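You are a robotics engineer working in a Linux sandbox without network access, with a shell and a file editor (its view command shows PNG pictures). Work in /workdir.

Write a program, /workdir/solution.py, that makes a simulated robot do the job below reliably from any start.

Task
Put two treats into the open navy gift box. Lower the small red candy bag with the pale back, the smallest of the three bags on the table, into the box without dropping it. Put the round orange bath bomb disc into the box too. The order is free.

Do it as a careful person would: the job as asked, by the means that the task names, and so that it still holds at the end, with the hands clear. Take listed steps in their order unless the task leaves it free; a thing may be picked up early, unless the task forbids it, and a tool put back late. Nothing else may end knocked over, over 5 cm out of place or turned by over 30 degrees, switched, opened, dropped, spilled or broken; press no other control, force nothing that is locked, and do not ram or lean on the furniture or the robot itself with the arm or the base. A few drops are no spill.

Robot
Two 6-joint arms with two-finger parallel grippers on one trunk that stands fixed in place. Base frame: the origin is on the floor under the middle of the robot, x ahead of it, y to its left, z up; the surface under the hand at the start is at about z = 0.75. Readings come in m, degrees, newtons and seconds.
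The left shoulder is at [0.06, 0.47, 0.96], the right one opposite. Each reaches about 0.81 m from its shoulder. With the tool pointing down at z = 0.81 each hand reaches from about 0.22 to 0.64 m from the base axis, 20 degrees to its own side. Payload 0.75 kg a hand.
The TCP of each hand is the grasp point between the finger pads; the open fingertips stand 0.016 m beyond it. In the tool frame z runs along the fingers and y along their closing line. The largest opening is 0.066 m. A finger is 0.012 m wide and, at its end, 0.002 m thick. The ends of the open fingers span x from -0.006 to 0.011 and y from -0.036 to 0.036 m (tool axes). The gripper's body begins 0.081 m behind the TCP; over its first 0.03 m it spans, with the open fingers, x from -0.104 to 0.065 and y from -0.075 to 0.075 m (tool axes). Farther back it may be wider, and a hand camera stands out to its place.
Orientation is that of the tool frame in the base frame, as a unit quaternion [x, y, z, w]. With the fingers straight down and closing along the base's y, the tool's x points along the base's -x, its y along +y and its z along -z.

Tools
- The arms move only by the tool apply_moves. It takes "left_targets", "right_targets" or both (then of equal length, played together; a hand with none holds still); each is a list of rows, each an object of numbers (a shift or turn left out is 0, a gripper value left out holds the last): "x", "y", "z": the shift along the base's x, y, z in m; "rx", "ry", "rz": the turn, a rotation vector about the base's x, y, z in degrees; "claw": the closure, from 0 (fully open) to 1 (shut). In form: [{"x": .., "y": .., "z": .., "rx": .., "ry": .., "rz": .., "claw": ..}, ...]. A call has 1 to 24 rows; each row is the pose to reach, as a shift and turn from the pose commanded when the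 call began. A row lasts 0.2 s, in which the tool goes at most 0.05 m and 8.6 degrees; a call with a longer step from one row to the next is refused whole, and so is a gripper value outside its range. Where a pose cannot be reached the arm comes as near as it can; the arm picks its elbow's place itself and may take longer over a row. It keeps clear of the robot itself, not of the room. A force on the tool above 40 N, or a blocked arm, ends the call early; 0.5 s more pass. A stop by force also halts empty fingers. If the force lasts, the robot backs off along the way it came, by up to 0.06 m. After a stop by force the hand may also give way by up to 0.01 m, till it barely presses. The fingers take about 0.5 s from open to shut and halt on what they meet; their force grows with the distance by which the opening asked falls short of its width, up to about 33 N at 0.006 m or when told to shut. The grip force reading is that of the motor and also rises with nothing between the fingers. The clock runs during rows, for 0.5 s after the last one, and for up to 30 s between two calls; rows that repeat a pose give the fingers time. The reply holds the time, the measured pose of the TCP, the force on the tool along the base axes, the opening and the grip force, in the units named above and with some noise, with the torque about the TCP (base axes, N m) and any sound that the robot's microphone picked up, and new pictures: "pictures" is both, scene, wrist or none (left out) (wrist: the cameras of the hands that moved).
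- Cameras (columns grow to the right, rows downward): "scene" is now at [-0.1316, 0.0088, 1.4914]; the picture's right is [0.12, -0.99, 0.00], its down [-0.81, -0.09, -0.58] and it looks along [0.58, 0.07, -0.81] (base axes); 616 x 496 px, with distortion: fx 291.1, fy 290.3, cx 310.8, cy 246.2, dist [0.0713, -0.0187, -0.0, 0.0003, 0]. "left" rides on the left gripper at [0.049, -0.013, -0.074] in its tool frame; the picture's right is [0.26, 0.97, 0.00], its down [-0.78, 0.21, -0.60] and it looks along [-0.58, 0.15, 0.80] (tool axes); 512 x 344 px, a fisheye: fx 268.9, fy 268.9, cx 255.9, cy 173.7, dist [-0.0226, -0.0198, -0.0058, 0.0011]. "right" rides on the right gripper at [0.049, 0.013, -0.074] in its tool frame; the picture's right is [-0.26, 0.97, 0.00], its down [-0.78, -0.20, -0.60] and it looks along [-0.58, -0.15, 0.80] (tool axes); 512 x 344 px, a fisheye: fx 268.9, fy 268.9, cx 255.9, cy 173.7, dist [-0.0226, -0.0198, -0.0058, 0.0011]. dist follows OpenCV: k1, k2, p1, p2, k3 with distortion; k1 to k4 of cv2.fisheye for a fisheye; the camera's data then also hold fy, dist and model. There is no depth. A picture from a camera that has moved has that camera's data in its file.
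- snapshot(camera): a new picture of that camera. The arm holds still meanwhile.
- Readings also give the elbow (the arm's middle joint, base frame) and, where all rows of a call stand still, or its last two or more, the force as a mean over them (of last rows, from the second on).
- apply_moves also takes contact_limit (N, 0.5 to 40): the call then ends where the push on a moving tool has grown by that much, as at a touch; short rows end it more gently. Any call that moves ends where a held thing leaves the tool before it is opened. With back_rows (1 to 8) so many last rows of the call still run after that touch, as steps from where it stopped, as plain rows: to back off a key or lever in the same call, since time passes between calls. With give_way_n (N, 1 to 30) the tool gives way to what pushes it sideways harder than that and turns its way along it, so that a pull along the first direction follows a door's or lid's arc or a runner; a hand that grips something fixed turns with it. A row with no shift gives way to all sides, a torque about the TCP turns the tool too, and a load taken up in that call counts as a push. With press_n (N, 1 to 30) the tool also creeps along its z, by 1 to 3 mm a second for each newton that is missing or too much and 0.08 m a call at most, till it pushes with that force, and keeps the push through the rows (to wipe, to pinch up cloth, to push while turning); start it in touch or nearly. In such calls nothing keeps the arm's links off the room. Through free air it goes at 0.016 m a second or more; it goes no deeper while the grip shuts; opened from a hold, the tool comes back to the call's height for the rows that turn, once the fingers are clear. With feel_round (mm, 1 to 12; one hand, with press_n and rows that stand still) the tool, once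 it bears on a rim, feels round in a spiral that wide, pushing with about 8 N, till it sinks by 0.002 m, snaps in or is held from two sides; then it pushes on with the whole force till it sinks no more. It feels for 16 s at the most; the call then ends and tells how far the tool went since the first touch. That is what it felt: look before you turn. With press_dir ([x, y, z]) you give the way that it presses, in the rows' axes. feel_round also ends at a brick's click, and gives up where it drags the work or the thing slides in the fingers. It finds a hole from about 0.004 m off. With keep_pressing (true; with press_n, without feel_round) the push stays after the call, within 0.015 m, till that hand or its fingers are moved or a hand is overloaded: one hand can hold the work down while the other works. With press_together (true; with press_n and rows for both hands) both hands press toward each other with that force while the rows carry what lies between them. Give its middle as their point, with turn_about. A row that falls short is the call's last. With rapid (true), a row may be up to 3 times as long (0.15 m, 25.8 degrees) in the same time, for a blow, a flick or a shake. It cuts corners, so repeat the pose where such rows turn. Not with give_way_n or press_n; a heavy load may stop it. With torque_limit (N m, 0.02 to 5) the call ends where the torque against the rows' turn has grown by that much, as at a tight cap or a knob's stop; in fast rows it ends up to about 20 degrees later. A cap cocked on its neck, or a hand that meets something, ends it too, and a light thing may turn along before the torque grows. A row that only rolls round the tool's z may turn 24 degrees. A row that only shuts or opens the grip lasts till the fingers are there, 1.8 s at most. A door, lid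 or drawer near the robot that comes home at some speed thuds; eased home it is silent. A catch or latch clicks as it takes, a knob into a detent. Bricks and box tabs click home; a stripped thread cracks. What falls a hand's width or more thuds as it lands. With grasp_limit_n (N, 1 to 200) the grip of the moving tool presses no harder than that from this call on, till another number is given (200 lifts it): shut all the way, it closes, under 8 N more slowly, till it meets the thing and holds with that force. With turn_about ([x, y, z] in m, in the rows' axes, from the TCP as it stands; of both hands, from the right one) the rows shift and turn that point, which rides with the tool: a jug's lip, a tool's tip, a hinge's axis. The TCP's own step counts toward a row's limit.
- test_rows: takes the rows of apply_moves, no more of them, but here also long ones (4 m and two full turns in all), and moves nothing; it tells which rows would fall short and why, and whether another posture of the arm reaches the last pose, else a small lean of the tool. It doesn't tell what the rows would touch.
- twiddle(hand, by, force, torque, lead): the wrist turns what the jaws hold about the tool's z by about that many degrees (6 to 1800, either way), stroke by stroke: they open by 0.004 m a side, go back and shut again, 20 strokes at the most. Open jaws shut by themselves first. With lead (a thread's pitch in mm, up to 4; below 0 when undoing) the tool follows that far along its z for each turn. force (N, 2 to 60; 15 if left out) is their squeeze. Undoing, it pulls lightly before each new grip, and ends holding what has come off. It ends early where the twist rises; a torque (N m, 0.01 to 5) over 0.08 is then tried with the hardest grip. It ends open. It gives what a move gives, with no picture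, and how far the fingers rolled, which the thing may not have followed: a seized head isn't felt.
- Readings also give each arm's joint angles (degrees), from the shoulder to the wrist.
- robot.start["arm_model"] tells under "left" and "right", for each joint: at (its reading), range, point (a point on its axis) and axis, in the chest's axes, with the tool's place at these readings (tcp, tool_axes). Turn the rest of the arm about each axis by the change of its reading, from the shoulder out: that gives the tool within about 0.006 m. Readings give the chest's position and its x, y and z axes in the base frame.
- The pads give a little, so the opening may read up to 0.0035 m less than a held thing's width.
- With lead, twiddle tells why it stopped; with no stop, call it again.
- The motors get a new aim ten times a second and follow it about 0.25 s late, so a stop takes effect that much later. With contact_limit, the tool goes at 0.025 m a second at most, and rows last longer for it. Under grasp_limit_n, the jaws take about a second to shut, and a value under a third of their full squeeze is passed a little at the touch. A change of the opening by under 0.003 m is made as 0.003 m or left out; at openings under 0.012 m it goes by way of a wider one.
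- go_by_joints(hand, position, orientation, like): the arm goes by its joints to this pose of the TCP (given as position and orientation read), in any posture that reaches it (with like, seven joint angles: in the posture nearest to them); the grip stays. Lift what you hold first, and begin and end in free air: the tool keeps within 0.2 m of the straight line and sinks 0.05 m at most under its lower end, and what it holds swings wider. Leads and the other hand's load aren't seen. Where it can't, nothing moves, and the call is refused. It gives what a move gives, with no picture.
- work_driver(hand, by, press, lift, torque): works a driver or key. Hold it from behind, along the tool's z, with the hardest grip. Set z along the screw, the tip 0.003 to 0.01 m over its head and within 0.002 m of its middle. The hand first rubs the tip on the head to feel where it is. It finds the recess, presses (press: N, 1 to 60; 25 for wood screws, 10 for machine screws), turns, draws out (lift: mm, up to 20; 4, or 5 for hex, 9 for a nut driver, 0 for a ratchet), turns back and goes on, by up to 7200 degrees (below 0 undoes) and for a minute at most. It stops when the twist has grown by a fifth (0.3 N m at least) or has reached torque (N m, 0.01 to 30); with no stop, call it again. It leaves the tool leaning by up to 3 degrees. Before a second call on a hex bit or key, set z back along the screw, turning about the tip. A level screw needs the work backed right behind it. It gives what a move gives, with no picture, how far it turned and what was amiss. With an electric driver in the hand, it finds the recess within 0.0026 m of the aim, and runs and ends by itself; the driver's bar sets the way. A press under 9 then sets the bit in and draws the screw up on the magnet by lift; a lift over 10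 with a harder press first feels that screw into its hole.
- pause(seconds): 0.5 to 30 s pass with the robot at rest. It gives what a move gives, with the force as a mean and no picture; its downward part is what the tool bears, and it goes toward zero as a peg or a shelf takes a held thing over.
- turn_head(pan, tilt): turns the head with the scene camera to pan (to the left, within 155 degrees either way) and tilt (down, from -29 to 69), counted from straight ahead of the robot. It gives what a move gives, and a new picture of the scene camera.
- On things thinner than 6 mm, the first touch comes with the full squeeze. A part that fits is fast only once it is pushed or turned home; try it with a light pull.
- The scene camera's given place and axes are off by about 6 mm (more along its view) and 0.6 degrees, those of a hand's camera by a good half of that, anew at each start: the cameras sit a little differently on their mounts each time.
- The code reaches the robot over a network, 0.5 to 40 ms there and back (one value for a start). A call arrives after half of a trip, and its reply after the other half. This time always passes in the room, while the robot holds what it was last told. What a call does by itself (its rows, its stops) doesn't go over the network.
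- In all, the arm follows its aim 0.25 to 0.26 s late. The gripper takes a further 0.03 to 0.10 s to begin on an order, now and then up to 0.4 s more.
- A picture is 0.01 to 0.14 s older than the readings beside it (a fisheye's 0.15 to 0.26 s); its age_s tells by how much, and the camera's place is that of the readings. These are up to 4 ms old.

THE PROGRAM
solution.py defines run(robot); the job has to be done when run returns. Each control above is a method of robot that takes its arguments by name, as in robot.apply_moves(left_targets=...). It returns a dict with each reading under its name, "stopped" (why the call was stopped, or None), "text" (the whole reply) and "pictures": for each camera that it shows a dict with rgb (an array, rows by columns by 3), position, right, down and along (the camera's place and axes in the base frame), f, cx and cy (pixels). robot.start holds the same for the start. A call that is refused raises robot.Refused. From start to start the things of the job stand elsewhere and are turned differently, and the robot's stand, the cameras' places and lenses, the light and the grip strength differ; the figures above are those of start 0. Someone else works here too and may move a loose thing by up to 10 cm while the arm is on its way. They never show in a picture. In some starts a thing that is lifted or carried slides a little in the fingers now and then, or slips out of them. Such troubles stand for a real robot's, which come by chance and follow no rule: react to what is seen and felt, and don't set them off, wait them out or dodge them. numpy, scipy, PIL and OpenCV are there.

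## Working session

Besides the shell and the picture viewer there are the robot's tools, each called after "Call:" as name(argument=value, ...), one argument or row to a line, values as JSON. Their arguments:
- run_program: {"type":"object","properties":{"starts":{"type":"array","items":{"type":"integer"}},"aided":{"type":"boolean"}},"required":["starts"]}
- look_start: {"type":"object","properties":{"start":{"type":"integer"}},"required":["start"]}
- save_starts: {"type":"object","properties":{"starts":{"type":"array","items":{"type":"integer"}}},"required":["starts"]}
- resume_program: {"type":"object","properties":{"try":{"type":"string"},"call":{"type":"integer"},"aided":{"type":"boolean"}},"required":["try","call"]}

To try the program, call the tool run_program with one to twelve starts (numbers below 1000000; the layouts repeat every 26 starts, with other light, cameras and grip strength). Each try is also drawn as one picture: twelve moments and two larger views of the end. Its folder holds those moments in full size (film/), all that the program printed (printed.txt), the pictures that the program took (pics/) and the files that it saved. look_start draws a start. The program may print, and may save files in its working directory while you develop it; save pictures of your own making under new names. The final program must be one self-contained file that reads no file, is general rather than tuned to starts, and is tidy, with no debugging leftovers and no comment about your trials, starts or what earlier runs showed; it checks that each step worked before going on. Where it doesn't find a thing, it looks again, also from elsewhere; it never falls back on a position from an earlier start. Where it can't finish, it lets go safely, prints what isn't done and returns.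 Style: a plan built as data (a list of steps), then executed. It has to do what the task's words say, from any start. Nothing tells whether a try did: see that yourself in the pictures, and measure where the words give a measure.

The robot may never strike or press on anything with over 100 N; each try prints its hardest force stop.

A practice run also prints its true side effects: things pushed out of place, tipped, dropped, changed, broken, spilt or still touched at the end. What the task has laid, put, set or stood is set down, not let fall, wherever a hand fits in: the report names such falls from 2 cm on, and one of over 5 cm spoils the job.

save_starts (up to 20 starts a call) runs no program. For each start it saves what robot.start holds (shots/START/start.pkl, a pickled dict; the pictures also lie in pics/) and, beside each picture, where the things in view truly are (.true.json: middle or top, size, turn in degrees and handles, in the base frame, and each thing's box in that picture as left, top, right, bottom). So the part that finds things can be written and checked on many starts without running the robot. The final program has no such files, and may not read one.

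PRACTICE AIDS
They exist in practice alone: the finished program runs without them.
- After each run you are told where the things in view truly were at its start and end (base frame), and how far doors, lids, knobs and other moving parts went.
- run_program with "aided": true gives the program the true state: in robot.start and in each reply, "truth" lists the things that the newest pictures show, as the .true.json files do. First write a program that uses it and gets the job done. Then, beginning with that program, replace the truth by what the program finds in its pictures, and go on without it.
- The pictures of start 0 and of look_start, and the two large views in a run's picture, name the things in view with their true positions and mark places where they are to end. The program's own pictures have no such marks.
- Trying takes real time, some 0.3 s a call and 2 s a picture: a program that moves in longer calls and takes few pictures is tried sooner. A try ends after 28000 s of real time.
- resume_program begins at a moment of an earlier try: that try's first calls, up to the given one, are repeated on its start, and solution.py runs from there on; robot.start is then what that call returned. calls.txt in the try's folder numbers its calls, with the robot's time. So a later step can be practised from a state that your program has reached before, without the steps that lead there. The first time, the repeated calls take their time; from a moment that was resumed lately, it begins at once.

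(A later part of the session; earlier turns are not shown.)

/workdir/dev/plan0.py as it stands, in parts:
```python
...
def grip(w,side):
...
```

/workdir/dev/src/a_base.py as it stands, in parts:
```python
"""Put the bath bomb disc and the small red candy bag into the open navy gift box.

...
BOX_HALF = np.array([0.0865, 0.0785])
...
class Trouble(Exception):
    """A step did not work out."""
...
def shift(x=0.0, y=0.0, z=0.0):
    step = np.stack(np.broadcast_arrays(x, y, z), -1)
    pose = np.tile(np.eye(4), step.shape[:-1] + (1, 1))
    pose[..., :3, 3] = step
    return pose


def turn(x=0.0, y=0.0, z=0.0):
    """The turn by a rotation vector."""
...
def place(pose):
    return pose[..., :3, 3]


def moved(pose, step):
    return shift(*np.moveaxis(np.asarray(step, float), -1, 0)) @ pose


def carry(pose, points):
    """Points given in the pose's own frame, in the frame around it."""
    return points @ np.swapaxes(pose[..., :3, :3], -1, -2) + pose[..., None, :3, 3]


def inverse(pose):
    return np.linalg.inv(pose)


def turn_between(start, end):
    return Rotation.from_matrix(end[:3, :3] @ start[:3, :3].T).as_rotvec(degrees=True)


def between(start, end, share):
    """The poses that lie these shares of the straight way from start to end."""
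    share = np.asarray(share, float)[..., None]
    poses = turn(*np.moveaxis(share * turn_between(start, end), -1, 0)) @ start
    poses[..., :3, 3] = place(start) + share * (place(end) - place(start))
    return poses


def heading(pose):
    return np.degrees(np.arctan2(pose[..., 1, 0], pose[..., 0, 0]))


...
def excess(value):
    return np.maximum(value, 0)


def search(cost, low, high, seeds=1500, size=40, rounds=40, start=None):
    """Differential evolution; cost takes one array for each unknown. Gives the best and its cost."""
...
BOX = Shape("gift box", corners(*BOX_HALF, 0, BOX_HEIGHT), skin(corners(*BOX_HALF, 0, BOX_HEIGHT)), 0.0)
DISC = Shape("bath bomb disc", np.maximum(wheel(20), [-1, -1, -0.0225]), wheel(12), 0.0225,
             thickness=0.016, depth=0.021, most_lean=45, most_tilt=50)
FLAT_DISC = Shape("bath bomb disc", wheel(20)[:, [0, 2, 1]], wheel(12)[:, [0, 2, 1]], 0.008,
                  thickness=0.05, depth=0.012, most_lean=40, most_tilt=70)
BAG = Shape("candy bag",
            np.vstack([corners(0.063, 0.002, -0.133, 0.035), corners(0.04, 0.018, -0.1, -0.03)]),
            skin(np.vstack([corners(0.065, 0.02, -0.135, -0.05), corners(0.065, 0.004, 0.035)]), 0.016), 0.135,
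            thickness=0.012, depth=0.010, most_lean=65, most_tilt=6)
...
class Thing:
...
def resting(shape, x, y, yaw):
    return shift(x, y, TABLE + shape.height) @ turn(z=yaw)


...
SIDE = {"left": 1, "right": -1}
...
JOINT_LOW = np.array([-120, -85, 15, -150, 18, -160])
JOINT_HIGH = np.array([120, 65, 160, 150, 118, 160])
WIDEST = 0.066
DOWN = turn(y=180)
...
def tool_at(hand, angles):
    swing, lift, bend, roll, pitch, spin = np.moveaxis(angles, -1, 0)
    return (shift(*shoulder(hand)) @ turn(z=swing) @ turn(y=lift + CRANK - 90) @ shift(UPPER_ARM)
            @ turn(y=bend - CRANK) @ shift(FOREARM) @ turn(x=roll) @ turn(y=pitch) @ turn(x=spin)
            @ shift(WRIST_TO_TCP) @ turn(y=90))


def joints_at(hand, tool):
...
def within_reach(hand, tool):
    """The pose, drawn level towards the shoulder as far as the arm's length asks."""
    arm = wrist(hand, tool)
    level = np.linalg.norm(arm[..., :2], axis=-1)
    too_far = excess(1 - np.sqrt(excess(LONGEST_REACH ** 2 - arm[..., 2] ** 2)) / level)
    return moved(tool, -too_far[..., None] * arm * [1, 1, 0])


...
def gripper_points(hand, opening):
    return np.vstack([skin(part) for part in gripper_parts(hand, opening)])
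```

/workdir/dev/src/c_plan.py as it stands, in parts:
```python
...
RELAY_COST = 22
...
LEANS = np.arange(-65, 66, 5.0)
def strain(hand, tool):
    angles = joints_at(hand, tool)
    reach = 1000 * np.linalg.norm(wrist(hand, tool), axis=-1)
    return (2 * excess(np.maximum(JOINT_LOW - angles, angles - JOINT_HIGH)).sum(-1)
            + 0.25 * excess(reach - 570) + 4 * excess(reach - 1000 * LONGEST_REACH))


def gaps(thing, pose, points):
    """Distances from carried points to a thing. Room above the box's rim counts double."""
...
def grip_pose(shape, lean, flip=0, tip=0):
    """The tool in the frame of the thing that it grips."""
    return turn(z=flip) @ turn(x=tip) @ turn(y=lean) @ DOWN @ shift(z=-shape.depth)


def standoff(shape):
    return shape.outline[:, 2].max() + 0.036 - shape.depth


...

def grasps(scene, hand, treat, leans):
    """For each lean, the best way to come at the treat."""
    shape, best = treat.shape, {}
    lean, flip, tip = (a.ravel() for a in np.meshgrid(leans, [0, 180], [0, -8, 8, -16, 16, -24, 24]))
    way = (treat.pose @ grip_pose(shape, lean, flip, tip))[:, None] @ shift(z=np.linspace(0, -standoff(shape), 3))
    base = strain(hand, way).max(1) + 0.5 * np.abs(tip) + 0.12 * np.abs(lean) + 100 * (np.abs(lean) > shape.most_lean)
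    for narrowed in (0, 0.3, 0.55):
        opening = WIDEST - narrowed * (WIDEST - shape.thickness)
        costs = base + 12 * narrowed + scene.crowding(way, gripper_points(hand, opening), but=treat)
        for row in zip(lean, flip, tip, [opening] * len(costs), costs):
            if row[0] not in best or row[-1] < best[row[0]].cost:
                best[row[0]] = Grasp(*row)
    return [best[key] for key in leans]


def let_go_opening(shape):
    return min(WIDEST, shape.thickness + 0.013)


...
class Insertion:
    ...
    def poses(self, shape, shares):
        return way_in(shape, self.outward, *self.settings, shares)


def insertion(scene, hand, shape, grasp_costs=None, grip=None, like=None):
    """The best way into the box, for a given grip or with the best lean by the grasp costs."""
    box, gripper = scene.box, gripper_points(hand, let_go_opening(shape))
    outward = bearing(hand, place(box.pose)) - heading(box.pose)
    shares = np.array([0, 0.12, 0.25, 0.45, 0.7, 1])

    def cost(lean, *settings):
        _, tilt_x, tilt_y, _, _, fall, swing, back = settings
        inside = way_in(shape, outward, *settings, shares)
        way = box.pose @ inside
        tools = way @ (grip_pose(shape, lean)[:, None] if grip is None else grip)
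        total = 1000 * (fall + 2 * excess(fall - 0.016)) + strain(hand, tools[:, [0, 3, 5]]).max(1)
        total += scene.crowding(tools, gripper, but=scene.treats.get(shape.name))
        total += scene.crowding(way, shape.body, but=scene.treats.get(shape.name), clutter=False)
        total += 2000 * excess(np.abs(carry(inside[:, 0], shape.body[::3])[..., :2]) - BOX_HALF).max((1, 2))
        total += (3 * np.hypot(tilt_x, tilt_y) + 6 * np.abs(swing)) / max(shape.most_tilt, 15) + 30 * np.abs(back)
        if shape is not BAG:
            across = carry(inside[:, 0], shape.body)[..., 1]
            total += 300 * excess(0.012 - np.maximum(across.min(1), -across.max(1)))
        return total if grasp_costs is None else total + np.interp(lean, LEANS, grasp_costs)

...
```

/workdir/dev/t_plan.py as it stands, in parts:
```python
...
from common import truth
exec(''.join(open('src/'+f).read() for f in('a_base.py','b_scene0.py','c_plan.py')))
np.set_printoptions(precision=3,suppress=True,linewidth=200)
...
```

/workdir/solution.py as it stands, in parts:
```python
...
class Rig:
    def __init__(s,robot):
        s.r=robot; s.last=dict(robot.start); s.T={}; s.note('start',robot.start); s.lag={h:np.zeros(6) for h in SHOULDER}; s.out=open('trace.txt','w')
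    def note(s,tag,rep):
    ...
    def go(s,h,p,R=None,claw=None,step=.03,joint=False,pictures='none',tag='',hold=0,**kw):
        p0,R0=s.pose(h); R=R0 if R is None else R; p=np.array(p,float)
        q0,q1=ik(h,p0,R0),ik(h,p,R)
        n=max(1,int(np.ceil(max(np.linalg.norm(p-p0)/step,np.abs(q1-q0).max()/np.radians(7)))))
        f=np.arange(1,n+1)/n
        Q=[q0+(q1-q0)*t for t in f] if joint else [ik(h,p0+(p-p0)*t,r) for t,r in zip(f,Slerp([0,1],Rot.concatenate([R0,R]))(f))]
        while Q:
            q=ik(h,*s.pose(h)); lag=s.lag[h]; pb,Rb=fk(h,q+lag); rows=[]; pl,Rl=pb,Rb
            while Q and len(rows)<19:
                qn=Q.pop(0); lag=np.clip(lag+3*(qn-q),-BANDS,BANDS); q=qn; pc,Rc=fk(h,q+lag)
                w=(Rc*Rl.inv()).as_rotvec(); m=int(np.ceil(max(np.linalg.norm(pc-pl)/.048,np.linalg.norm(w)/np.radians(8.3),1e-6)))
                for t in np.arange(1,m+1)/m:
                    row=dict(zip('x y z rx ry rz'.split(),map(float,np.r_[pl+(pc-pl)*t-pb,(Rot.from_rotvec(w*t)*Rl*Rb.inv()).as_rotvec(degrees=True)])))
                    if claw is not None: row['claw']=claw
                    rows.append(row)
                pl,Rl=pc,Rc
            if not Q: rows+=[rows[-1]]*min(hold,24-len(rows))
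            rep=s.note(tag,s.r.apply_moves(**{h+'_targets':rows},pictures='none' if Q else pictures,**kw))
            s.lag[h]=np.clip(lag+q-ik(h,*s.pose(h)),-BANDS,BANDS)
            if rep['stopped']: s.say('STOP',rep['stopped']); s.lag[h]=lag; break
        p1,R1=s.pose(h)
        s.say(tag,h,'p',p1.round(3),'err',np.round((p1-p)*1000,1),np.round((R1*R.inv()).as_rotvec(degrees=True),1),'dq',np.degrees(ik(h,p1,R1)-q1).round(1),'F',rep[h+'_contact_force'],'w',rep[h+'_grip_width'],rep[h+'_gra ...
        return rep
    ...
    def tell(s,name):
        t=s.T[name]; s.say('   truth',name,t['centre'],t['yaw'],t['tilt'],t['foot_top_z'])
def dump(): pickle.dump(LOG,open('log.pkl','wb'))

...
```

```bash
cd /workdir/dev/src; python3 - <<'EOF'
p='c_plan.py'; s=open(p).read()
s=s.replace("shares = np.array([0, 0.12, 0.25, 0.45, 0.7, 1])","shares = np.array([0, 0.07, 0.15, 0.25, 0.36, 0.5, 0.65, 0.82, 1])")
s=s.replace("tools[:, [0, 3, 5]]","tools[:, ::4]")
s+='''

def resting_spot(scene, treat, giver, grip, taker, lean):
    """A free place on the table where one hand can set the treat down and a hand can take it up."""
    shape = treat.shape
    backs = shift(z=np.array([0, -standoff(shape)]))
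    grippers = {hand: gripper_points(hand, WIDEST) for hand in SIDE}

    def effort(hand, tools):
        way = tools[:, None] @ backs
        return strain(hand, way).max(1) + scene.crowding(way, grippers[hand], but=treat)

    def cost(x, y, yaw):
        pose = resting(shape, x, y, yaw)
        taking = np.minimum(*(effort(taker, pose @ grip_pose(shape, lean, flip)) for flip in (0, 180)))
        room = 1000 * scene.room(carry(pose, shape.body)).min(1)
        return effort(giver, pose @ grip) + taking + 0.1 * excess(90 - room) + 2 * excess(25 - room)

    best, best_cost = search(cost, [0.2, -0.3, -180], [0.6, 0.3, 180])
    return resting(shape, *best), best_cost


def route(scene, treat, may_relay):
    """Which hand takes the treat, with what lean, and the hand and lean that go on after a set-down, if any."""
    shape = treat.shape
    options = []
    easiest = {}
    for hand in SIDE:
        costs = np.array([grasp.cost for grasp in grasps(scene, hand, treat, LEANS)])
        easiest[hand] = costs.min(), LEANS[costs.argmin()]
        if costs.min() < 150:
            way = insertion(scene, hand, shape, costs)
            options.append((way.cost, hand, way.lean, None))
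    giver = min(SIDE, key=lambda hand: easiest[hand][0])
    grasp_cost, lean = easiest[giver]
    if may_relay and all(option[0] > RELAY_COST + grasp_cost + 5 for option in options):
        for taker in SIDE:
            way = insertion(scene, taker, shape, 0.12 * np.abs(LEANS))
            _, spot_cost = resting_spot(scene, treat, giver, grip_pose(shape, lean), taker, way.lean)
            options.append((RELAY_COST + grasp_cost + spot_cost + way.cost, giver, lean, way))
    if not options:
        raise Trouble(f"no hand reaches the {shape.name}")
    return min(options, key=lambda option: option[0])[1:]
'''
open(p,'w').write(s)
EOF
cat > d_arms.py <<'EOF'


# ---------------------------------------------------------------- moving

FRICTION_LAG = np.array([0.25, 1.0, 0.55, 0.25, 0.25, 0.25])
CRUISING_LEVEL = 0.96
GRIP_FORCE = 18


class Arms:
    """Moves the arms, leading each joint by the angle that its friction holds it back."""

    def __init__(self, robot):
        self.robot = robot
        self.readings = dict(robot.start)
        self.lag = {hand: np.zeros(6) for hand in SIDE}

    def note(self, reply):
        self.readings.update(reply)
        return reply

    def tool(self, hand):
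        pose = shift(*self.readings[hand + "_position"])
        pose[:3, :3] = Rotation.from_quat(self.readings[hand + "_orientation"]).as_matrix()
        return pose

    def opening(self, hand):
        return self.readings[hand + "_grip_width"]

    def send(self, hand, rows, **options):
        reply = self.note(self.robot.apply_moves(**{hand + "_targets": rows}, **options))
        if reply["stopped"]:
            raise Trouble(f"the {hand} arm {reply['stopped']}")

    def follow(self, hand, poses):
        """Runs through poses that lie close together."""
        waiting = list(joints_at(hand, np.array(poses)))
        while waiting:
            first = aim = joints_at(hand, self.tool(hand))
            lag, rows = self.lag[hand], []
            origin = last = tool_at(hand, first + lag)
            while waiting and len(rows) < 19:
                lag, aim = np.clip(lag + 3 * (waiting[0] - aim), -FRICTION_LAG, FRICTION_LAG), waiting.pop(0)
                pose = tool_at(hand, aim + lag)
                count = 1 + int(max(np.linalg.norm(place(pose) - place(last)) / 0.048,
                                    np.linalg.norm(turn_between(last, pose)) / 8.3))
                for row in between(last, pose, np.arange(1, count + 1) / count):
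                    numbers = np.r_[place(row) - place(origin), turn_between(origin, row)]
                    rows.append(dict(zip(("x", "y", "z", "rx", "ry", "rz"), numbers.tolist())))
                last = pose
            self.lag[hand] = lag
            self.send(hand, rows)
            reached = joints_at(hand, self.tool(hand))
            slack = np.where(np.abs(reached - first) > 0.25, np.sign(reached - first) * FRICTION_LAG,
                             np.clip(lag + aim - reached, -FRICTION_LAG, FRICTION_LAG))
            self.lag[hand] = np.where(np.abs(lag) < FRICTION_LAG, slack, lag)

    @staticmethod
    def straight(hand, start, goal, step):
        count = 1 + int(max(np.linalg.norm(place(goal) - place(start)) / step,
                            np.abs(joints_at(hand, goal) - joints_at(hand, start)).max() / 6))
        return within_reach(hand, between(start, goal, np.arange(1, count + 1) / count))

    def line(self, hand, goal, step=0.02):
        self.follow(hand, self.straight(hand, self.tool(hand), goal, step))

    def settle(self, hand, goal, tolerance=0.003):
        for _ in range(3):
            if np.linalg.norm(place(goal) - place(self.tool(hand))) < tolerance:
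                break
            self.line(hand, goal)

    def travel(self, hand, goal, load=np.empty((0, 3))):
        """Goes up, over everything on the table and down to the goal. The load is in the tool frame."""
        points = np.vstack([gripper_points(hand, WIDEST), load])

        def raised(poses):
            lift = excess(CRUISING_LEVEL - carry(poses, points)[..., 2].min(-1))
            return within_reach(hand, shift(z=lift) @ poses)

        start = self.tool(hand)
        top, far_top = raised(start), raised(goal)
        first, last = joints_at(hand, top), joints_at(hand, far_top)
        count = 2 + int(max(np.abs(last - first) / [3, 4, 6, 7, 7, 7]))
        across = raised(tool_at(hand, np.linspace(first, last, count)))
        self.follow(hand, [*self.straight(hand, start, top, 0.025), *across,
                           *self.straight(hand, far_top, goal, 0.02)])

    def park(self, hand):
        """Takes the hand out of the scene camera's view of the table."""
        goal = shift(0.28, 0.5 * SIDE[hand], 1.1) @ DOWN
        if np.linalg.norm(place(goal) - place(self.tool(hand))) > 0.04:
            self.travel(hand, goal)

    def open(self, hand, opening=WIDEST):
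        if abs(self.opening(hand) - opening) > 0.003:
            self.send(hand, [{"claw": float(1 - opening / WIDEST)}])

    def shut(self, hand):
        self.send(hand, [{"claw": 1.0}], grasp_limit_n=GRIP_FORCE)
EOF
cat > e_aided.py <<'EOF'


import pickle, time, traceback
NAMES={'bath bomb disc':'bath bomb disc','candy bag':'candy bag','gift box':'navy gift box'}
@dataclass
class Scene:
    box: Thing
    treats: dict
    def crowding(self, poses, points, but=None, clutter=True):
        things=[self.box]+[t for t in self.treats.values() if t is not but]
        return sum(crowding(gaps(t,poses,points)) for t in things)
    def room(self,P):
        b=np.abs(carry(inverse(self.box.pose),P)[...,:2])-BOX_HALF
        return np.minimum(np.minimum(P[...,0]-0.295,b.max(-1)),0.5-P[...,0])
class Spy:
    def __init__(s,robot):
        s.r=robot; s.start=robot.start; s.Refused=robot.Refused; s.log=[('start',robot.start)]; s.tag=''; s.T={}; s.out=open('trace.txt','w'); s.eat(robot.start); s.clock=0
    def eat(s,rep):
        s.clock=rep.get('clock',getattr(s,'clock',0))
        for t in rep.get('truth',[]): s.T[t['name']]=t
    def say(s,*a): print(f'{s.clock:5.1f}',*a,file=s.out,flush=True)
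    def __getattr__(s,n):
        def f(**k):
            rep=getattr(s.r,n)(**k); s.log.append((s.tag,rep)); s.eat(rep)
            if rep.get('stopped'): s.say('STOP',rep['text'][:600])
            return rep
        return f
class Job:
    def __init__(s,robot):
        s.robot=robot; s.arms=Arms(robot); s.say=robot.say
    def look(s,tag,*cams):
        s.robot.tag=tag
        for c in cams: s.robot.snapshot(camera=c)
        s.robot.tag=''
    def true(s,name):
        t=s.robot.T[NAMES[name]]
        if name=='gift box': return Thing(BOX,resting(BOX,*t['centre'][:2],t['yaw']))
        if name=='candy bag':
            if t['tilt']>30: raise RuntimeError('bag lies')
            return Thing(BAG,shift(*t['centre'])@shift(z=.05)@turn(z=t['yaw']))
        sh=FLAT_DISC if t['foot_top_z'][1]-t['foot_top_z'][0]<.03 else DISC
        return Thing(sh,shift(*t['centre'])@turn(z=t['yaw']))
    def tell(s,tag,hand,goal,name):
        t=s.robot.T[NAMES[name]]; T=s.arms.tool(hand); r=s.arms.readings; b=s.robot.T['navy gift box']
        s.say(tag,hand[0],place(T).round(3),'err',((place(T)-place(goal))*1000).round(),turn_between(goal,T).round(1),'F',np.round(r[hand+'_contact_force']),'w',r[hand+'_grip_width'],'| in tool',(carry(inverse(T),np.array([t['centre']]))[0]*1000).round(),t['yaw'],t['tilt'],'foot',t['foot_top_z'][0],'| box',b['centre'][:2],b['yaw'])
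    def survey(s):
        for h in SIDE: s.arms.park(h)
        s.robot.tag='survey'; s.arms.note(s.robot.turn_head(pan=0,tilt=48)); s.robot.tag=''
        old=getattr(s,'scene',None)
        s.scene=Scene(s.true('gift box'),{n:s.true(n) for n in(DISC.name,BAG.name)})
    def pick(s,name,hand,lean):
        A=s.arms; treat=s.scene.treats[name]; sh=treat.shape
        g=grasps(s.scene,hand,treat,[lean])[0]; s.say('grasp',name,hand,g); grip=grip_pose(sh,g.lean,g.flip,g.tip)
        A.open(hand,g.opening)
        goal=within_reach(hand,treat.pose@grip@shift(z=-standoff(sh)-.045)); A.travel(hand,goal)
        for k in range(6):
            s.look(f'hover{k} {name}',hand,'scene'); s.tell('hover',hand,goal,name)
            new=s.true(name); d=np.linalg.norm(place(new.pose)-place(treat.pose))
            if d>.03: raise Trouble('moved')
            treat.pose=treat.pose.copy(); treat.pose[:3,3]=place(new.pose)
            if k and d<.003: break
            goal=treat.pose@grip@shift(z=-standoff(sh)); A.line(hand,goal)
        goal=treat.pose@grip
        for b in(.02,.008,0): A.line(hand,goal@shift(z=-b),.01)
        s.look(f'down {name}',hand); s.tell('down',hand,goal,name)
        A.shut(hand); 
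        s.grip=grip_pose(sh,g.lean); s.hand=hand
        if A.opening(hand)<.004: raise Trouble('missed')
        goal=goal@shift(z=-.02); goal=shift(z=.015)@goal; A.line(hand,goal,.01)
        s.look(f'lifted {name}',hand,'scene'); s.tell('lifted',hand,goal,name)
    def measure(s,name,hand):
        t=s.robot.T[NAMES[name]]; pose=s.arms.tool(hand)@inverse(s.grip)
        c=carry(pose,np.array([[0,0,-.05 if name==BAG.name else 0]]))[0]
        s.grip=inverse(moved(pose,t['centre']-c))@s.arms.tool(hand)
    def set_down(s,name,hand,way):
        A=s.arms; treat=s.scene.treats[name]; sh=treat.shape; s.measure(name,hand)
        spot,c=resting_spot(s.scene,treat,hand,s.grip,way.hand,way.lean); s.say('spot',place(spot).round(3),heading(spot).round(),c)
        goal=spot@s.grip; g=shift(z=.04)@goal; A.travel(hand,g,carry(inverse(s.grip),sh.body)); s.look(f'overspot {name}',hand,'scene'); s.tell('overspot',hand,g,name)
        s.measure(name,hand); goal=spot@s.grip
        for b in(.02,.006,-.004): A.line(hand,shift(z=b)@goal,.01)
        s.look(f'setdown {name}',hand); s.tell('setdown',hand,goal,name)
        A.open(hand,let_go_opening(sh)); A.open(hand); g=goal@shift(z=-standoff(sh)); A.line(hand,g,.01)
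        s.look(f'left {name}',hand); s.tell('left',hand,g,name)
    def put_in(s,name,hand):
        A=s.arms; treat=s.scene.treats[name]; sh=treat.shape; s.measure(name,hand)
        way=insertion(s.scene,hand,sh,grip=s.grip); s.say('way',way.cost.round(1),way.settings[:3].round(),(way.settings[3:6]*1000).round(),way.settings[6:].round(3))
        at=lambda share:s.scene.box.pose@way.poses(sh,[share])[0]@s.grip
        goal=within_reach(hand,shift(z=.025)@at(1)); A.travel(hand,goal,carry(inverse(s.grip),sh.body))
        for k in range(8):
            s.look(f'entry{k} {name}',hand,'scene'); s.tell('entry',hand,goal,name); s.measure(name,hand)
            new=s.true('gift box'); d=np.linalg.norm(place(new.pose)-place(s.scene.box.pose))
            if name==BAG.name: D=s.scene.treats[DISC.name]; D.pose=new.pose@inverse(s.scene.box.pose)@D.pose
            s.scene.box=new
            if d>.012:
                way=insertion(s.scene,hand,sh,grip=s.grip); s.say('way',way.cost.round(1),way.settings[:3].round(),(way.settings[3:6]*1000).round(),way.settings[6:].round(3))
                goal=within_reach(hand,shift(z=.025)@at(1)); A.travel(hand,goal,carry(inverse(s.grip),sh.body)); continue
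            if k and d<.003 and np.linalg.norm(place(at(1))-place(A.tool(hand)))<.008: break
            goal=at(1); A.line(hand,goal)
        for share in(.85,.65,.45,.27,.12,0):
            goal=at(share); A.line(hand,goal,.012)
            if share in(.65,): s.look(f'half {name}',hand)
            s.tell(f'in{share}',hand,goal,name)
        goal=shift(z=-.004)@goal; A.line(hand,goal)
        s.look(f'bottom {name}',hand); s.tell('bottom',hand,goal,name)
        A.open(hand,let_go_opening(sh) if sh is not BAG else .04)
        if sh is BAG: goal=A.tool(hand)@shift(z=-.07); A.line(hand,goal,.012)
        else:
            for share in(.2,.5,1): goal=at(share); A.line(hand,goal,.012); s.tell(f'out{share}',hand,goal,name)
        A.open(hand)
        s.look(f'after {name}',hand); s.tell('after',hand,goal,name)
def run(robot):
    np.set_printoptions(suppress=True,linewidth=250)
    spy=Spy(robot); J=Job(spy); fails=0
    try:
        for name in(DISC.name,BAG.name):
            relays=0
            while fails<4:
                try:
                    J.survey(); treat=J.scene.treats[name]
                    if (np.abs(carry(inverse(J.scene.box.pose),place(treat.pose)[None])[0,:2])<BOX_HALF).all(): break
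                    hand,lean,on=route(J.scene,treat,relays<1); spy.say('route',name,hand,lean,on and (on.hand,on.lean,on.cost))
                    J.pick(name,hand,lean)
                    if on: J.set_down(name,hand,on); relays+=1
                    else: J.put_in(name,hand)
                except Trouble as e:
                    fails+=1; print('trouble',str(e)[:150]); spy.say('TROUBLE',e)
                    J.look('trouble','scene',hand); J.tell('trouble',hand,J.arms.tool(hand),name)
                    spy.pause(seconds=1); J.look('trouble2','scene',hand); J.tell('trouble',hand,J.arms.tool(hand),name)
                    J.arms.open(hand)
    except Exception as e:
        print('EXC',repr(e)); spy.say(traceback.format_exc())
    finally: pickle.dump(spy.log,open('log.pkl','wb'))
EOF
cat a_base.py c_plan.py d_arms.py e_aided.py > ../../solution.py; cd ../..; python3 -m py_compile solution.py
```

```text
(no output)
```

Call:
run_program(
  starts=[2,5],
  aided=true,
)

```text
start 2: the program ran to its end; ended at 113 s after 88 calls; force stops 0; side effects: none; picture: runs/009_start2/film.png
truly, at the start (base frame, m): candy bag middle [0.355, 0.274, 0.835], turned -98.0 degrees; navy gift box middle [0.438, 0.034, 0.816], turned 102.0 degrees; bath bomb disc middle [0.34, -0.264, 0.773], turned 95.0 degrees; bath bomb box flap middle [0.52, 0.172, 0.803], turned to 0.0 degrees (shut 0.0, open 150.0); black bath bomb box middle [0.545, 0.048, 0.804], turned 101.0 degrees
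truly, at the end (base frame, m): candy bag middle [0.409, 0.023, 0.839], turned 105.0 degrees; navy gift box middle [0.438, 0.034, 0.816], turned 102.0 degrees; bath bomb disc middle [0.484, 0.026, 0.777], turned -74.0 degrees; boo stamp middle [0.385, -0.51, 0.786], turned 100.0 degrees; pumpkin lamp middle [0.425, -0.65, 0.824], turned 90.0 degrees; ink pad lid middle [0.362, -0.41, 0.753], turned to 180.0 degrees (shut 0.0, open 180.0); treat tub middle [0.425, 0.655, 0.785], turned 90.0 degrees; ink pad middle [0.434, -0.41, 0.757], turned 90.0 degrees; wooden gift tag middle [0.495, -0.515, 0.752], turned 84.0 degrees; pouch of crispy chocolates middle [0.6, 0.515, 0.845], turned 78.0 degrees; candy jar lid middle [0.6, 0.7, 0.862], turned 90.0 degrees
truly, parts that move: bath bomb box flap turns from 0 (shut) to 150 (open) degrees: 0 at the start, 0 to 0 on the way, 0 at the end; ink pad lid turns from 0 (shut) to 180 (open) degrees: 180 at the start, 180 to 180 on the way, 180 at the end

start 5: the program ran to its end; ended at 163 s after 116 calls; force stops 0; side effects: none; picture: runs/009_start5/film.png
truly, at the start (base frame, m): candy bag middle [0.513, 0.367, 0.835], turned 21.0 degrees; navy gift box middle [0.494, 0.085, 0.816], turned 102.0 degrees; bath bomb disc middle [0.495, -0.178, 0.773], turned -89.0 degrees; black bath bomb box middle [0.602, 0.099, 0.804], turned 101.0 degrees; bath bomb box flap middle [0.577, 0.223, 0.803], turned to 0.0 degrees (shut 0.0, open 150.0)
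truly, at the end (base frame, m): candy bag middle [0.467, 0.064, 0.839], turned -70.0 degrees; navy gift box middle [0.495, 0.084, 0.816], turned 102.0 degrees; bath bomb disc middle [0.537, 0.094, 0.777], turned -72.0 degrees; boo stamp middle [0.335, -0.51, 0.786], turned 100.0 degrees; pumpkin lamp middle [0.375, -0.65, 0.824], turned 90.0 degrees; ink pad lid middle [0.312, -0.41, 0.753], turned to 180.0 degrees (shut 0.0, open 180.0); treat tub middle [0.375, 0.655, 0.785], turned 90.0 degrees; ink pad middle [0.384, -0.41, 0.757], turned 90.0 degrees; pouch of crispy chocolates middle [0.55, 0.515, 0.845], turned 78.0 degrees; wooden gift tag middle [0.445, -0.515, 0.752], turned 84.0 degrees; candy jar lid middle [0.55, 0.7, 0.862], turned 90.0 degrees; candy corn plush toy middle [0.695, -0.489, 0.843]
truly, parts that move: bath bomb box flap turns from 0 (shut) to 150 (open) degrees: 0 at the start, 0 to 0 on the way, 0 at the end; ink pad lid turns from 0 (shut) to 180 (open) degrees: 180 at the start, 180 to 180 on the way, 180 at the end
```

```bash
cd /workdir; sed 's/np.float64//g; s/np.int64//g; s/  */ /g' runs/009_start2/trace.txt; sed 's/np.float64//g; s/np.int64//g; s/  */ /g' runs/009_start5/trace.txt
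```

```text
 13.1 route bath bomb disc right 0 None
 13.1 grasp bath bomb disc right Grasp(lean=(0), flip=(0), tip=(0), opening=0.066, cost=(0.0))
 20.6 hover r [ 0.34 -0.269 0.88 ] err [ 0. -5. 1.] [-0.6 -0.1 -0.2] F [2. 2. 6.] w 0.066 | in tool [ -6. -0. 107.] 95.0 0 foot 0.75 | box [0.438, 0.034] 102.0
 21.8 hover r [ 0.339 -0.262 0.834] err [-1. 2. 0.] [ 0.2 -0.1 0.3] F [4. 1. 7.] w 0.066 | in tool [ 3. -1. 61.] 95.0 0 foot 0.75 | box [0.438, 0.034] 102.0
 24.6 down r [ 0.337 -0.265 0.793] err [-3. -1. -1.] [-0.3 0.5 -0.4] F [-7. -4. 5.] w 0.066 | in tool [-1. -3. 20.] 95.0 0 foot 0.75 | box [0.438, 0.034] 102.0
 28.5 lifted r [ 0.341 -0.264 0.829] err [ 1. 0. -0.] [0.1 0.1 0.1] F [ -2. -0. -10.] w 0.0151 | in tool [-2. -1. 20.] 97.0 0 foot 0.785 | box [0.438, 0.034] 102.0
 28.5 way 10.2 [-178. -13. -11.] [-19. -36. 0.] [5.434 0.004]
 39.0 entry r [0.468 0.014 0.96 ] err [-2. -1. -9.] [-2.6 1.5 -0.5] F [1. 1. 6.] w 0.0151 | in tool [-9. -0. 22.] -75.0 17 foot 0.909 | box [0.438, 0.034] 102.0
 40.0 entry r [0.469 0.021 0.939] err [ 2. -1. -8.] [-0.5 -0. 0.3] F [24. 27. 3.] w 0.0151 | in tool [-10. -1. 22.] -74.0 20 foot 0.888 | box [0.438, 0.034] 102.0
 40.8 entry r [0.468 0.022 0.951] err [0. 1. 4.] [ 0.2 0.1 -0.2] F [ 5. 5. -5.] w 0.0151 | in tool [-9. -1. 23.] -74.0 20 foot 0.9 | box [0.438, 0.034] 102.0
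 42.0 in0.85 r [0.466 0.02 0.921] err [-2. -1. -5.] [-0.4 -0.1 0.4] F [10. 12. 4.] w 0.0151 | in tool [-9. -1. 22.] -74.0 19 foot 0.87 | box [0.438, 0.034] 102.0
 42.9 in0.65 r [0.47 0.021 0.908] err [ 1. -1. 11.] [ 0.6 -0.2 -0.4] F [-20. -22. -2.] w 0.0151 | in tool [-9. -0. 23.] -75.0 19 foot 0.857 | box [0.438, 0.034] 102.0
 44.2 in0.45 r [0.468 0.023 0.869] err [-2. -0. 1.] [-0. -0.3 0.6] F [4. 4. 5.] w 0.0151 | in tool [-9. -1. 22.] -74.0 17 foot 0.819 | box [0.438, 0.034] 102.0
 45.4 in0.27 r [0.471 0.026 0.844] err [1. 2. 1.] [ 0.4 -0.4 -0.3] F [-19. -24. -2.] w 0.0151 | in tool [-10. -0. 22.] -75.0 17 foot 0.794 | box [0.438, 0.034] 102.0
 46.3 in0.12 r [0.471 0.023 0.82 ] err [ 0. -2. -0.] [-0.1 0.1 0.2] F [-21. -24. 1.] w 0.0151 | in tool [-10. -0. 22.] -74.0 15 foot 0.771 | box [0.438, 0.034] 102.0
 47.2 in0 r [0.468 0.026 0.803] err [-4. 0. -0.] [-0.2 -0.1 0.1] F [-19. -24. 3.] w 0.0151 | in tool [-10. -0. 22.] -74.0 15 foot 0.754 | box [0.438, 0.034] 102.0
 48.0 bottom r [0.472 0.026 0.802] err [1. 0. 3.] [0.2 0. 0.1] F [-21. -23. 3.] w 0.0151 | in tool [-10. -1. 22.] -74.0 15 foot 0.753 | box [0.438, 0.034] 102.0
 50.0 out0.2 r [0.467 0.024 0.82 ] err [ -4. -1. -12.] [-1.2 0.7 -0.4] F [23. 28. -3.] w 0.029 | in tool [-10. 7. 45.] -74.0 2 foot 0.754 | box [0.438, 0.034] 102.0
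 51.6 out0.5 r [0.472 0.022 0.874] err [ 3. -1. -2.] [-0.1 0.5 0.1] F [15. 18. -3.] w 0.029 | in tool [-20. -14. 94.] -74.0 0 foot 0.754 | box [0.438, 0.034] 102.0
 53.5 out1 r [0.47 0.024 0.953] err [2. 4. 5.] [ 0.5 -0.6 0.1] F [ 0. -1. -8.] w 0.029 | in tool [-45. -43. 165.] -74.0 0 foot 0.754 | box [0.438, 0.034] 102.0
 54.4 after r [0.47 0.025 0.955] err [3. 4. 7.] [ 0.7 -0.8 0. ] F [-2. -3. -8.] w 0.066 | in tool [-47. -44. 167.] -74.0 0 foot 0.754 | box [0.438, 0.034] 102.0
 62.4 route candy bag left 20 None
 62.4 grasp candy bag left Grasp(lean=(20), flip=(0), tip=(0), opening=0.066, cost=(2.4))
 72.7 hover l [0.352 0.234 0.993] err [ 3. -1. -1.] [-0.2 -0. -0.2] F [-10. 10. -3.] w 0.066 | in tool [-15. -3. 162.] -98.0 0 foot 0.75 | box [0.438, 0.034] 102.0
 73.9 hover l [0.348 0.253 0.949] err [-3. 3. -3.] [0.8 0.5 0.4] F [ 4. -6. 5.] w 0.066 | in tool [-20. 5. 114.] -98.0 0 foot 0.75 | box [0.438, 0.034] 102.0
 76.9 down l [0.355 0.27 0.894] err [ 0. -0. -1.] [-0. -0.1 -0.2] F [ 0. -3. 5.] w 0.066 | in tool [-17. -0. 56.] -98.0 0 foot 0.75 | box [0.438, 0.034] 102.0
 80.6 lifted l [0.354 0.259 0.929] err [ 0. -5. 1.] [-0.3 -0.1 0.1] F [ -0. 1. -11.] w 0.0144 | in tool [-16. -4. 54.] -97.0 3 foot 0.786 | box [0.438, 0.034] 102.0
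 80.6 way 2.6 [-0. -0. 0.] [ 0. 23. 0.] [0. 0.]
 92.9 entry l [0.413 0.035 1.057] err [ 3. 4. -8.] [0.9 0.7 0.3] F [ 22. -24. 9.] w 0.0142 | in tool [-20. -5. 54.] 105.0 13 foot 0.902 | box [0.438, 0.034] 102.0
 93.8 entry l [0.407 0.026 1.042] err [-3. -3. 1.] [-0.1 -0.1 -0. ] F [ 22. -24. 7.] w 0.0142 | in tool [-21. -4. 53.] 105.0 12 foot 0.888 | box [0.438, 0.034] 102.0
 94.8 in0.85 l [0.413 0.029 1.017] err [ 2. 2. -3.] [ 0.3 -0. 0.2] F [ 20. -23. 4.] w 0.0142 | in tool [-20. -4. 53.] 105.0 12 foot 0.863 | box [0.438, 0.034] 102.0
 95.9 in0.65 l [0.409 0.026 0.992] err [-3. -1. 1.] [-0.3 0.1 -0.2] F [ 20. -21. 2.] w 0.0142 | in tool [-20. -5. 53.] 105.0 12 foot 0.838 | box [0.438, 0.034] 102.0
 97.0 in0.45 l [0.411 0.03 0.964] err [-0. 3. 2.] [-0.3 -0.3 0.3] F [ 4. -6. 4.] w 0.0142 | in tool [-20. -5. 53.] 106.0 12 foot 0.809 | box [0.438, 0.034] 102.0
 98.2 in0.27 l [0.41 0.028 0.939] err [-1. 2. 4.] [-0. -0. -0.3] F [ 3. -2. 5.] w 0.0142 | in tool [-21. -4. 54.] 105.0 12 foot 0.785 | box [0.438, 0.034] 102.0
 99.4 in0.12 l [0.408 0.027 0.912] err [-3. 0. -2.] [-0.1 -0.1 -0.3] F [ 3. -4. 4.] w 0.0142 | in tool [-21. -5. 53.] 105.0 12 foot 0.758 | box [0.438, 0.034] 102.0
100.3 in0 l [0.413 0.026 0.901] err [ 2. -0. 4.] [-0.1 -0.2 0.1] F [ 3. -5. 7.] w 0.0142 | in tool [-24. -4. 52.] 106.0 8 foot 0.751 | box [0.438, 0.034] 102.0
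101.0 bottom l [0.413 0.023 0.9 ] err [ 2. -3. 7.] [-1.2 -0.6 0.4] F [ 7. -7. 10.] w 0.0142 | in tool [-25. -5. 51.] 106.0 7 foot 0.752 | box [0.438, 0.034] 102.0
105.5 after l [0.408 0.052 0.955] err [ 1. 4. -10.] [1.7 0.5 0.4] F [ 1. -1. -8.] w 0.066 | in tool [-12. 6. 119.] 105.0 0 foot 0.754 | box [0.438, 0.034] 102.0
 13.1 route bath bomb disc right 0.0 ('left', 0, (4.68345855352293))
 13.1 grasp bath bomb disc right Grasp(lean=(0.0), flip=(0), tip=(0), opening=0.066, cost=(0.0))
 25.7 hover r [ 0.49 -0.179 0.878] err [-6. -1. -1.] [-0.6 0.4 -0.4] F [2. 1. 5.] w 0.066 | in tool [ 2. 6. 105.] -89.0 0 foot 0.75 | box [0.494, 0.085] 102.0
 26.9 hover r [ 0.496 -0.181 0.834] err [ 1. -3. 0.] [0.3 0. 0.1] F [2. 3. 5.] w 0.066 | in tool [ 3. -1. 61.] -89.0 0 foot 0.75 | box [0.494, 0.085] 102.0
 29.8 down r [ 0.493 -0.178 0.792] err [-2. 0. -2.] [-0.2 0.1 0.5] F [3. 2. 4.] w 0.066 | in tool [-0. 2. 19.] -89.0 0 foot 0.75 | box [0.494, 0.085] 102.0
 33.7 lifted r [ 0.499 -0.177 0.828] err [ 4. 1. -2.] [ 0.1 0.2 -0.7] F [-1. 0. -8.] w 0.0152 | in tool [ 0. 0. 16.] -89.0 1 foot 0.788 | box [0.494, 0.085] 102.0
 33.7 spot [0.363 0.006 0.772] 19.0 4.974026199656484
 44.5 overspot r [0.362 0.004 0.829] err [-1. -2. -0.] [ 0. -0.2 -0.4] F [1. 3. 4.] w 0.0151 | in tool [-2. 1. 17.] 19.0 2 foot 0.788 | box [0.494, 0.085] 102.0
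 47.3 setdown r [0.364 0.007 0.79 ] err [2. 2. 1.] [ 0.3 -0.4 -0.2] F [-11. -18. 3.] w 0.0151 | in tool [-2. 2. 16.] 19.0 2 foot 0.75 | box [0.494, 0.085] 102.0
 51.8 left r [0.361 0.005 0.823] err [ 0. 0. -6.] [-0.5 0.5 0.1] F [ 0. 1. -7.] w 0.066 | in tool [-5. 2. 50.] 19.0 0 foot 0.75 | box [0.494, 0.085] 102.0
 60.1 route bath bomb disc left 0 None
 60.1 grasp bath bomb disc left Grasp(lean=(0), flip=(0), tip=(0), opening=0.066, cost=(0.0))
 71.3 hover l [0.36 0.011 0.875] err [-5. 3. -4.] [ 1. -0.2 0. ] F [0. 0. 4.] w 0.066 | in tool [ -2. -6. 102.] 19.0 0 foot 0.75 | box [0.494, 0.085] 102.0
 72.5 hover l [0.366 0.01 0.834] err [ 1. 2. -0.] [-0.3 0.3 0.2] F [-2. 1. 5.] w 0.066 | in tool [ 1. -1. 61.] 19.0 0 foot 0.75 | box [0.494, 0.085] 102.0
 75.2 down l [0.366 0.008 0.794] err [1. 0. 0.] [-0.4 -0.4 0.1] F [ 0. -3. 6.] w 0.066 | in tool [ 1. 1. 21.] 19.0 0 foot 0.75 | box [0.494, 0.085] 102.0
 79.1 lifted l [0.365 0.003 0.828] err [-0. -5. -1.] [-0.2 0.1 -0.2] F [ 0. 0. -8.] w 0.0152 | in tool [ 2. -1. 17.] 19.0 1 foot 0.787 | box [0.494, 0.085] 102.0
 79.1 way 6.2 [179. -13. 2.] [ 2. -36. 0.] [1.539 0.021]
 87.7 entry l [0.51 0.108 0.948] err [ -0. 1. -19.] [ 1.3 2.2 -0.3] F [ 24. -22. 4.] w 0.0152 | in tool [-2. -2. 19.] -80.0 13 foot 0.902 | box [0.494, 0.085] 102.0
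 88.7 entry l [0.51 0.111 0.945] err [0. 0. 1.] [-0.1 -0.1 0.4] F [ 21. -20. 2.] w 0.0152 | in tool [-2. -3. 18.] -79.0 15 foot 0.899 | box [0.494, 0.085] 102.0
 89.7 in0.85 l [0.512 0.11 0.926] err [-1. 1. 5.] [-0.3 -0.8 -0.1] F [ 2. -2. 5.] w 0.0152 | in tool [-1. -2. 18.] -79.0 16 foot 0.88 | box [0.494, 0.085] 102.0
 90.9 in0.65 l [0.516 0.104 0.895] err [-0. -2. 3.] [-0.5 0.1 0.1] F [-8. 6. 2.] w 0.0152 | in tool [-2. -2. 19.] -79.0 15 foot 0.849 | box [0.494, 0.085] 102.0
 92.0 in0.45 l [0.518 0.107 0.86 ] err [-2. 3. -3.] [0.5 0.4 0. ] F [ 2. -2. 4.] w 0.0152 | in tool [-2. -2. 19.] -78.0 14 foot 0.815 | box [0.494, 0.085] 102.0
 93.2 in0.27 l [0.523 0.099 0.839] err [ 0. -2. 2.] [ 0.2 -0.3 -0.1] F [-14. 13. 2.] w 0.0152 | in tool [-1. -1. 19.] -79.0 14 foot 0.793 | box [0.494, 0.085] 102.0
 94.1 in0.12 l [0.528 0.098 0.819] err [ 3. -1. 3.] [-1. -0.6 0.1] F [ 2. -3. 4.] w 0.0152 | in tool [-1. -2. 18.] -78.0 15 foot 0.773 | box [0.494, 0.085] 102.0
 95.0 in0 l [0.526 0.098 0.799] err [-0. 1. 1.] [ 0.4 -0.3 0.1] F [-17. 17. 4.] w 0.0152 | in tool [-1. -2. 18.] -78.0 14 foot 0.753 | box [0.495, 0.085] 102.0
 95.8 bottom l [0.528 0.096 0.799] err [ 1. -1. 4.] [-0.4 -0.2 0.1] F [-17. 15. 8.] w 0.0152 | in tool [-1. -1. 18.] -78.0 14 foot 0.753 | box [0.495, 0.084] 102.0
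 97.8 out0.2 l [0.517 0.102 0.81 ] err [ -6. 2. -17.] [ 1.3 1.7 -0.6] F [ 20. -16. -7.] w 0.0293 | in tool [-12. 6. 33.] -72.0 12 foot 0.754 | box [0.495, 0.084] 102.0
 99.6 out0.5 l [0.522 0.105 0.871] err [3. 1. 0.] [-0.1 -0.1 0.3] F [ 0. -2. -8.] w 0.0293 | in tool [-10. -9. 95.] -72.0 0 foot 0.754 | box [0.495, 0.084] 102.0
101.5 out1 l [0.51 0.107 0.944] err [-0. -4. 1.] [ 0.1 0.6 -0.1] F [ 2. -0. -7.] w 0.0293 | in tool [-10. -15. 168.] -72.0 0 foot 0.754 | box [0.495, 0.084] 102.0
102.5 after l [0.51 0.106 0.946] err [-1. -5. 3.] [-0.1 0.5 -0.3] F [ 15. -13. -0.] w 0.066 | in tool [ -9. -15. 171.] -72.0 0 foot 0.754 | box [0.495, 0.084] 102.0
109.8 route candy bag left 20 None
109.8 grasp candy bag left Grasp(lean=(20), flip=(180), tip=(0), opening=0.066, cost=(2.4))
121.5 hover l [0.474 0.353 0.991] err [-2. 0. -3.] [-0.9 1.5 -0.7] F [-13. 6. -2.] w 0.066 | in tool [-10. -1. 161.] 21.0 0 foot 0.75 | box [0.495, 0.084] 102.0
122.7 hover l [0.489 0.36 0.95 ] err [-2. 2. -2.] [0.2 0.3 0.3] F [ 2. -1. 6.] w 0.066 | in tool [-15. 3. 116.] 21.0 0 foot 0.75 | box [0.495, 0.084] 102.0
125.7 down l [0.512 0.366 0.896] err [2. 0. 2.] [-0.1 -0.3 0.3] F [-13. 3. 1.] w 0.066 | in tool [-20. -1. 58.] 21.0 0 foot 0.75 | box [0.495, 0.084] 102.0
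129.8 lifted l [0.501 0.361 0.925] err [-3. -3. -4.] [-0. 0.7 -0.4] F [ 1. 0. -11.] w 0.0144 | in tool [-21. 4. 58.] 26.0 1 foot 0.778 | box [0.495, 0.084] 102.0
129.8 way 3.1 [ 0. -1. 1.] [-1. 35. 0.] [0.007 0.001]
144.3 entry l [0.458 0.078 1.063] err [-2. -0. -9.] [3.4 0.6 0.6] F [ 24. -21. 10.] w 0.0133 | in tool [-3. 9. 62.] -74.0 14 foot 0.905 | box [0.495, 0.084] 102.0
145.6 entry l [0.463 0.1 1.046] err [2. 3. 2.] [-0.2 -0.1 0.4] F [ 20. -17. 5.] w 0.0133 | in tool [-3. 6. 61.] -74.0 16 foot 0.887 | box [0.495, 0.084] 102.0
146.8 in0.85 l [0.456 0.097 1.022] err [-2. 0. 0.] [-0.3 -0.1 0.1] F [ 20. -16. 4.] w 0.0133 | in tool [-3. 6. 61.] -74.0 17 foot 0.863 | box [0.495, 0.084] 102.0
147.9 in0.65 l [0.456 0.096 0.997] err [-3. 0. 4.] [-0.2 -0.3 -0.3] F [ 2. -2. 4.] w 0.0133 | in tool [-4. 6. 61.] -74.0 16 foot 0.839 | box [0.495, 0.084] 102.0
149.1 in0.45 l [0.459 0.098 0.964] err [-0. 2. -0.] [-0.3 -0.1 0.1] F [ 2. -2. 4.] w 0.0133 | in tool [-3. 4. 62.] -73.0 16 foot 0.805 | box [0.495, 0.084] 102.0
150.2 in0.27 l [0.457 0.094 0.938] err [-2. -2. -0.] [ 0.2 0.1 -0.1] F [ 2. -1. 4.] w 0.0133 | in tool [-3. 4. 61.] -73.0 16 foot 0.779 | box [0.495, 0.084] 102.0
151.1 in0.12 l [0.461 0.099 0.916] err [ 2. 3. -0.] [0. 0.1 0.1] F [ 1. -1. 4.] w 0.0133 | in tool [-4. 3. 61.] -72.0 16 foot 0.757 | box [0.495, 0.084] 102.0
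152.2 in0 l [0.457 0.088 0.908] err [-2. -8. 10.] [-1.3 -0.7 -0.4] F [ 7. -7. 10.] w 0.0133 | in tool [-8. 1. 60.] -73.0 13 foot 0.752 | box [0.495, 0.084] 102.0
152.9 bottom l [0.461 0.092 0.906] err [ 1. -4. 11.] [-1.2 -1.2 0.1] F [ 5. -7. 16.] w 0.0137 | in tool [-5. 3. 58.] -73.0 12 foot 0.753 | box [0.495, 0.084] 102.0
156.5 after l [0.457 0.124 0.955] err [ 1. -1. 1.] [0. 0.3 0.4] F [ 4. -4. -6.] w 0.0657 | in tool [ 19. 6. 129.] -70.0 0 foot 0.754 | box [0.495, 0.084] 102.0
```

```bash
cd /workdir/dev/src; python3 - <<'EOF'
p='d_arms.py'; s=open(p).read()
old=s[s.index("        first, last = joints_at(hand, top)"):s.index("        self.follow(hand, [*self.straight(hand, start, top")]
new='''        first, last = joints_at(hand, top), joints_at(hand, far_top)
        shares = np.linspace(0, 1, 2 + int(max(np.abs(last - first) / [3, 4, 6, 7, 7, 7])))
        across = raised(tool_at(hand, first + shares[:, None] * (last - first)))
        change = far_top @ inverse(top)
        twist = np.degrees(np.arctan2(change[1, 0] - change[0, 1], change[0, 0] + change[1, 1]))
        for angle in (twist - 360 * np.sign(twist), twist):
            shares = np.linspace(0, 1, max(len(across), int(abs(angle) / 6)))
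            level = turn(z=shares * angle) @ between(top, turn(z=-angle) @ far_top, shares)
            level[:, :3, 3] = place(between(top, far_top, shares))
            angles = joints_at(hand, raised(level))
            if (np.abs(np.diff(angles, axis=0)).max() < 25
                    and (angles > JOINT_LOW - 10).all() and (angles < JOINT_HIGH + 10).all()):
                across = raised(level)
'''
s=s.replace(old,new)
s=s.replace("    def shut(self, hand):\n        self.send(hand, [{\"claw\": 1.0}], grasp_limit_n=GRIP_FORCE)","    def shut(self, hand, force):\n        self.send(hand, [{\"claw\": 1.0}], grasp_limit_n=force)").replace("GRIP_FORCE = 18\n","")
open(p,'w').write(s)
p='c_plan.py'; s=open(p).read()
s=s.replace('''def grasps(scene, hand, treat, leans):
    """For each lean, the best way to come at the treat."""''','''def grasps(scene, hand, treat, leans, later=None):
    """For each lean, the best way to come at the treat, near to a later pose of the tool if one is given."""''')
s=s.replace('''    for narrowed in (0, 0.3, 0.55):''','''    if later is not None:
        base += 0.03 * np.abs(joints_at(hand, way[:, 0]) - joints_at(hand, later)).sum(-1)
    for narrowed in (0, 0.3, 0.55):''')
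s=s.replace("options.append((way.cost, hand, way.lean, None))","options.append((way.cost, hand, way.lean, None, scene.box.pose @ way.poses(shape, [1])[0]))")
s=s.replace("_, spot_cost = resting_spot","spot, spot_cost = resting_spot").replace("giver, lean, way))","giver, lean, way, spot))")
open(p,'w').write(s)
p='e_aided.py'; s=open(p).read()
s=s.replace("def pick(s,name,hand,lean):","def pick(s,name,hand,lean,later):").replace("grasps(s.scene,hand,treat,[lean])[0]","grasps(s.scene,hand,treat,[lean],later@grip_pose(sh,lean))[0]")
s=s.replace("hand,lean,on=route","hand,lean,on,later=route").replace("J.pick(name,hand,lean)","J.pick(name,hand,lean,later)").replace("A.shut(hand); ","A.shut(hand,28 if sh is BAG else 20)")
s=s.replace("for share in(.85,.65,.45,.27,.12,0):","for share in(.8,.55,.3,.12,0):").replace("share in(.65,)","share in(.55,)")
open(p,'w').write(s)
EOF
cat a_base.py c_plan.py d_arms.py e_aided.py > ../../solution.py; cd ../..; python3 -m py_compile solution.py
cat > dev/tr.sh <<'EOF'
#!/bin/bash
# usage: tr.sh rundir pattern
sed 's/np.float64//g; s/np.int64//g; s/  */ /g; s/bath bomb disc/disc/; s/candy bag/bag/' /workdir/runs/$1/trace.txt | grep -E "${2:-.}"
EOF
chmod +x dev/tr.sh
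```

```text
(no output)
```

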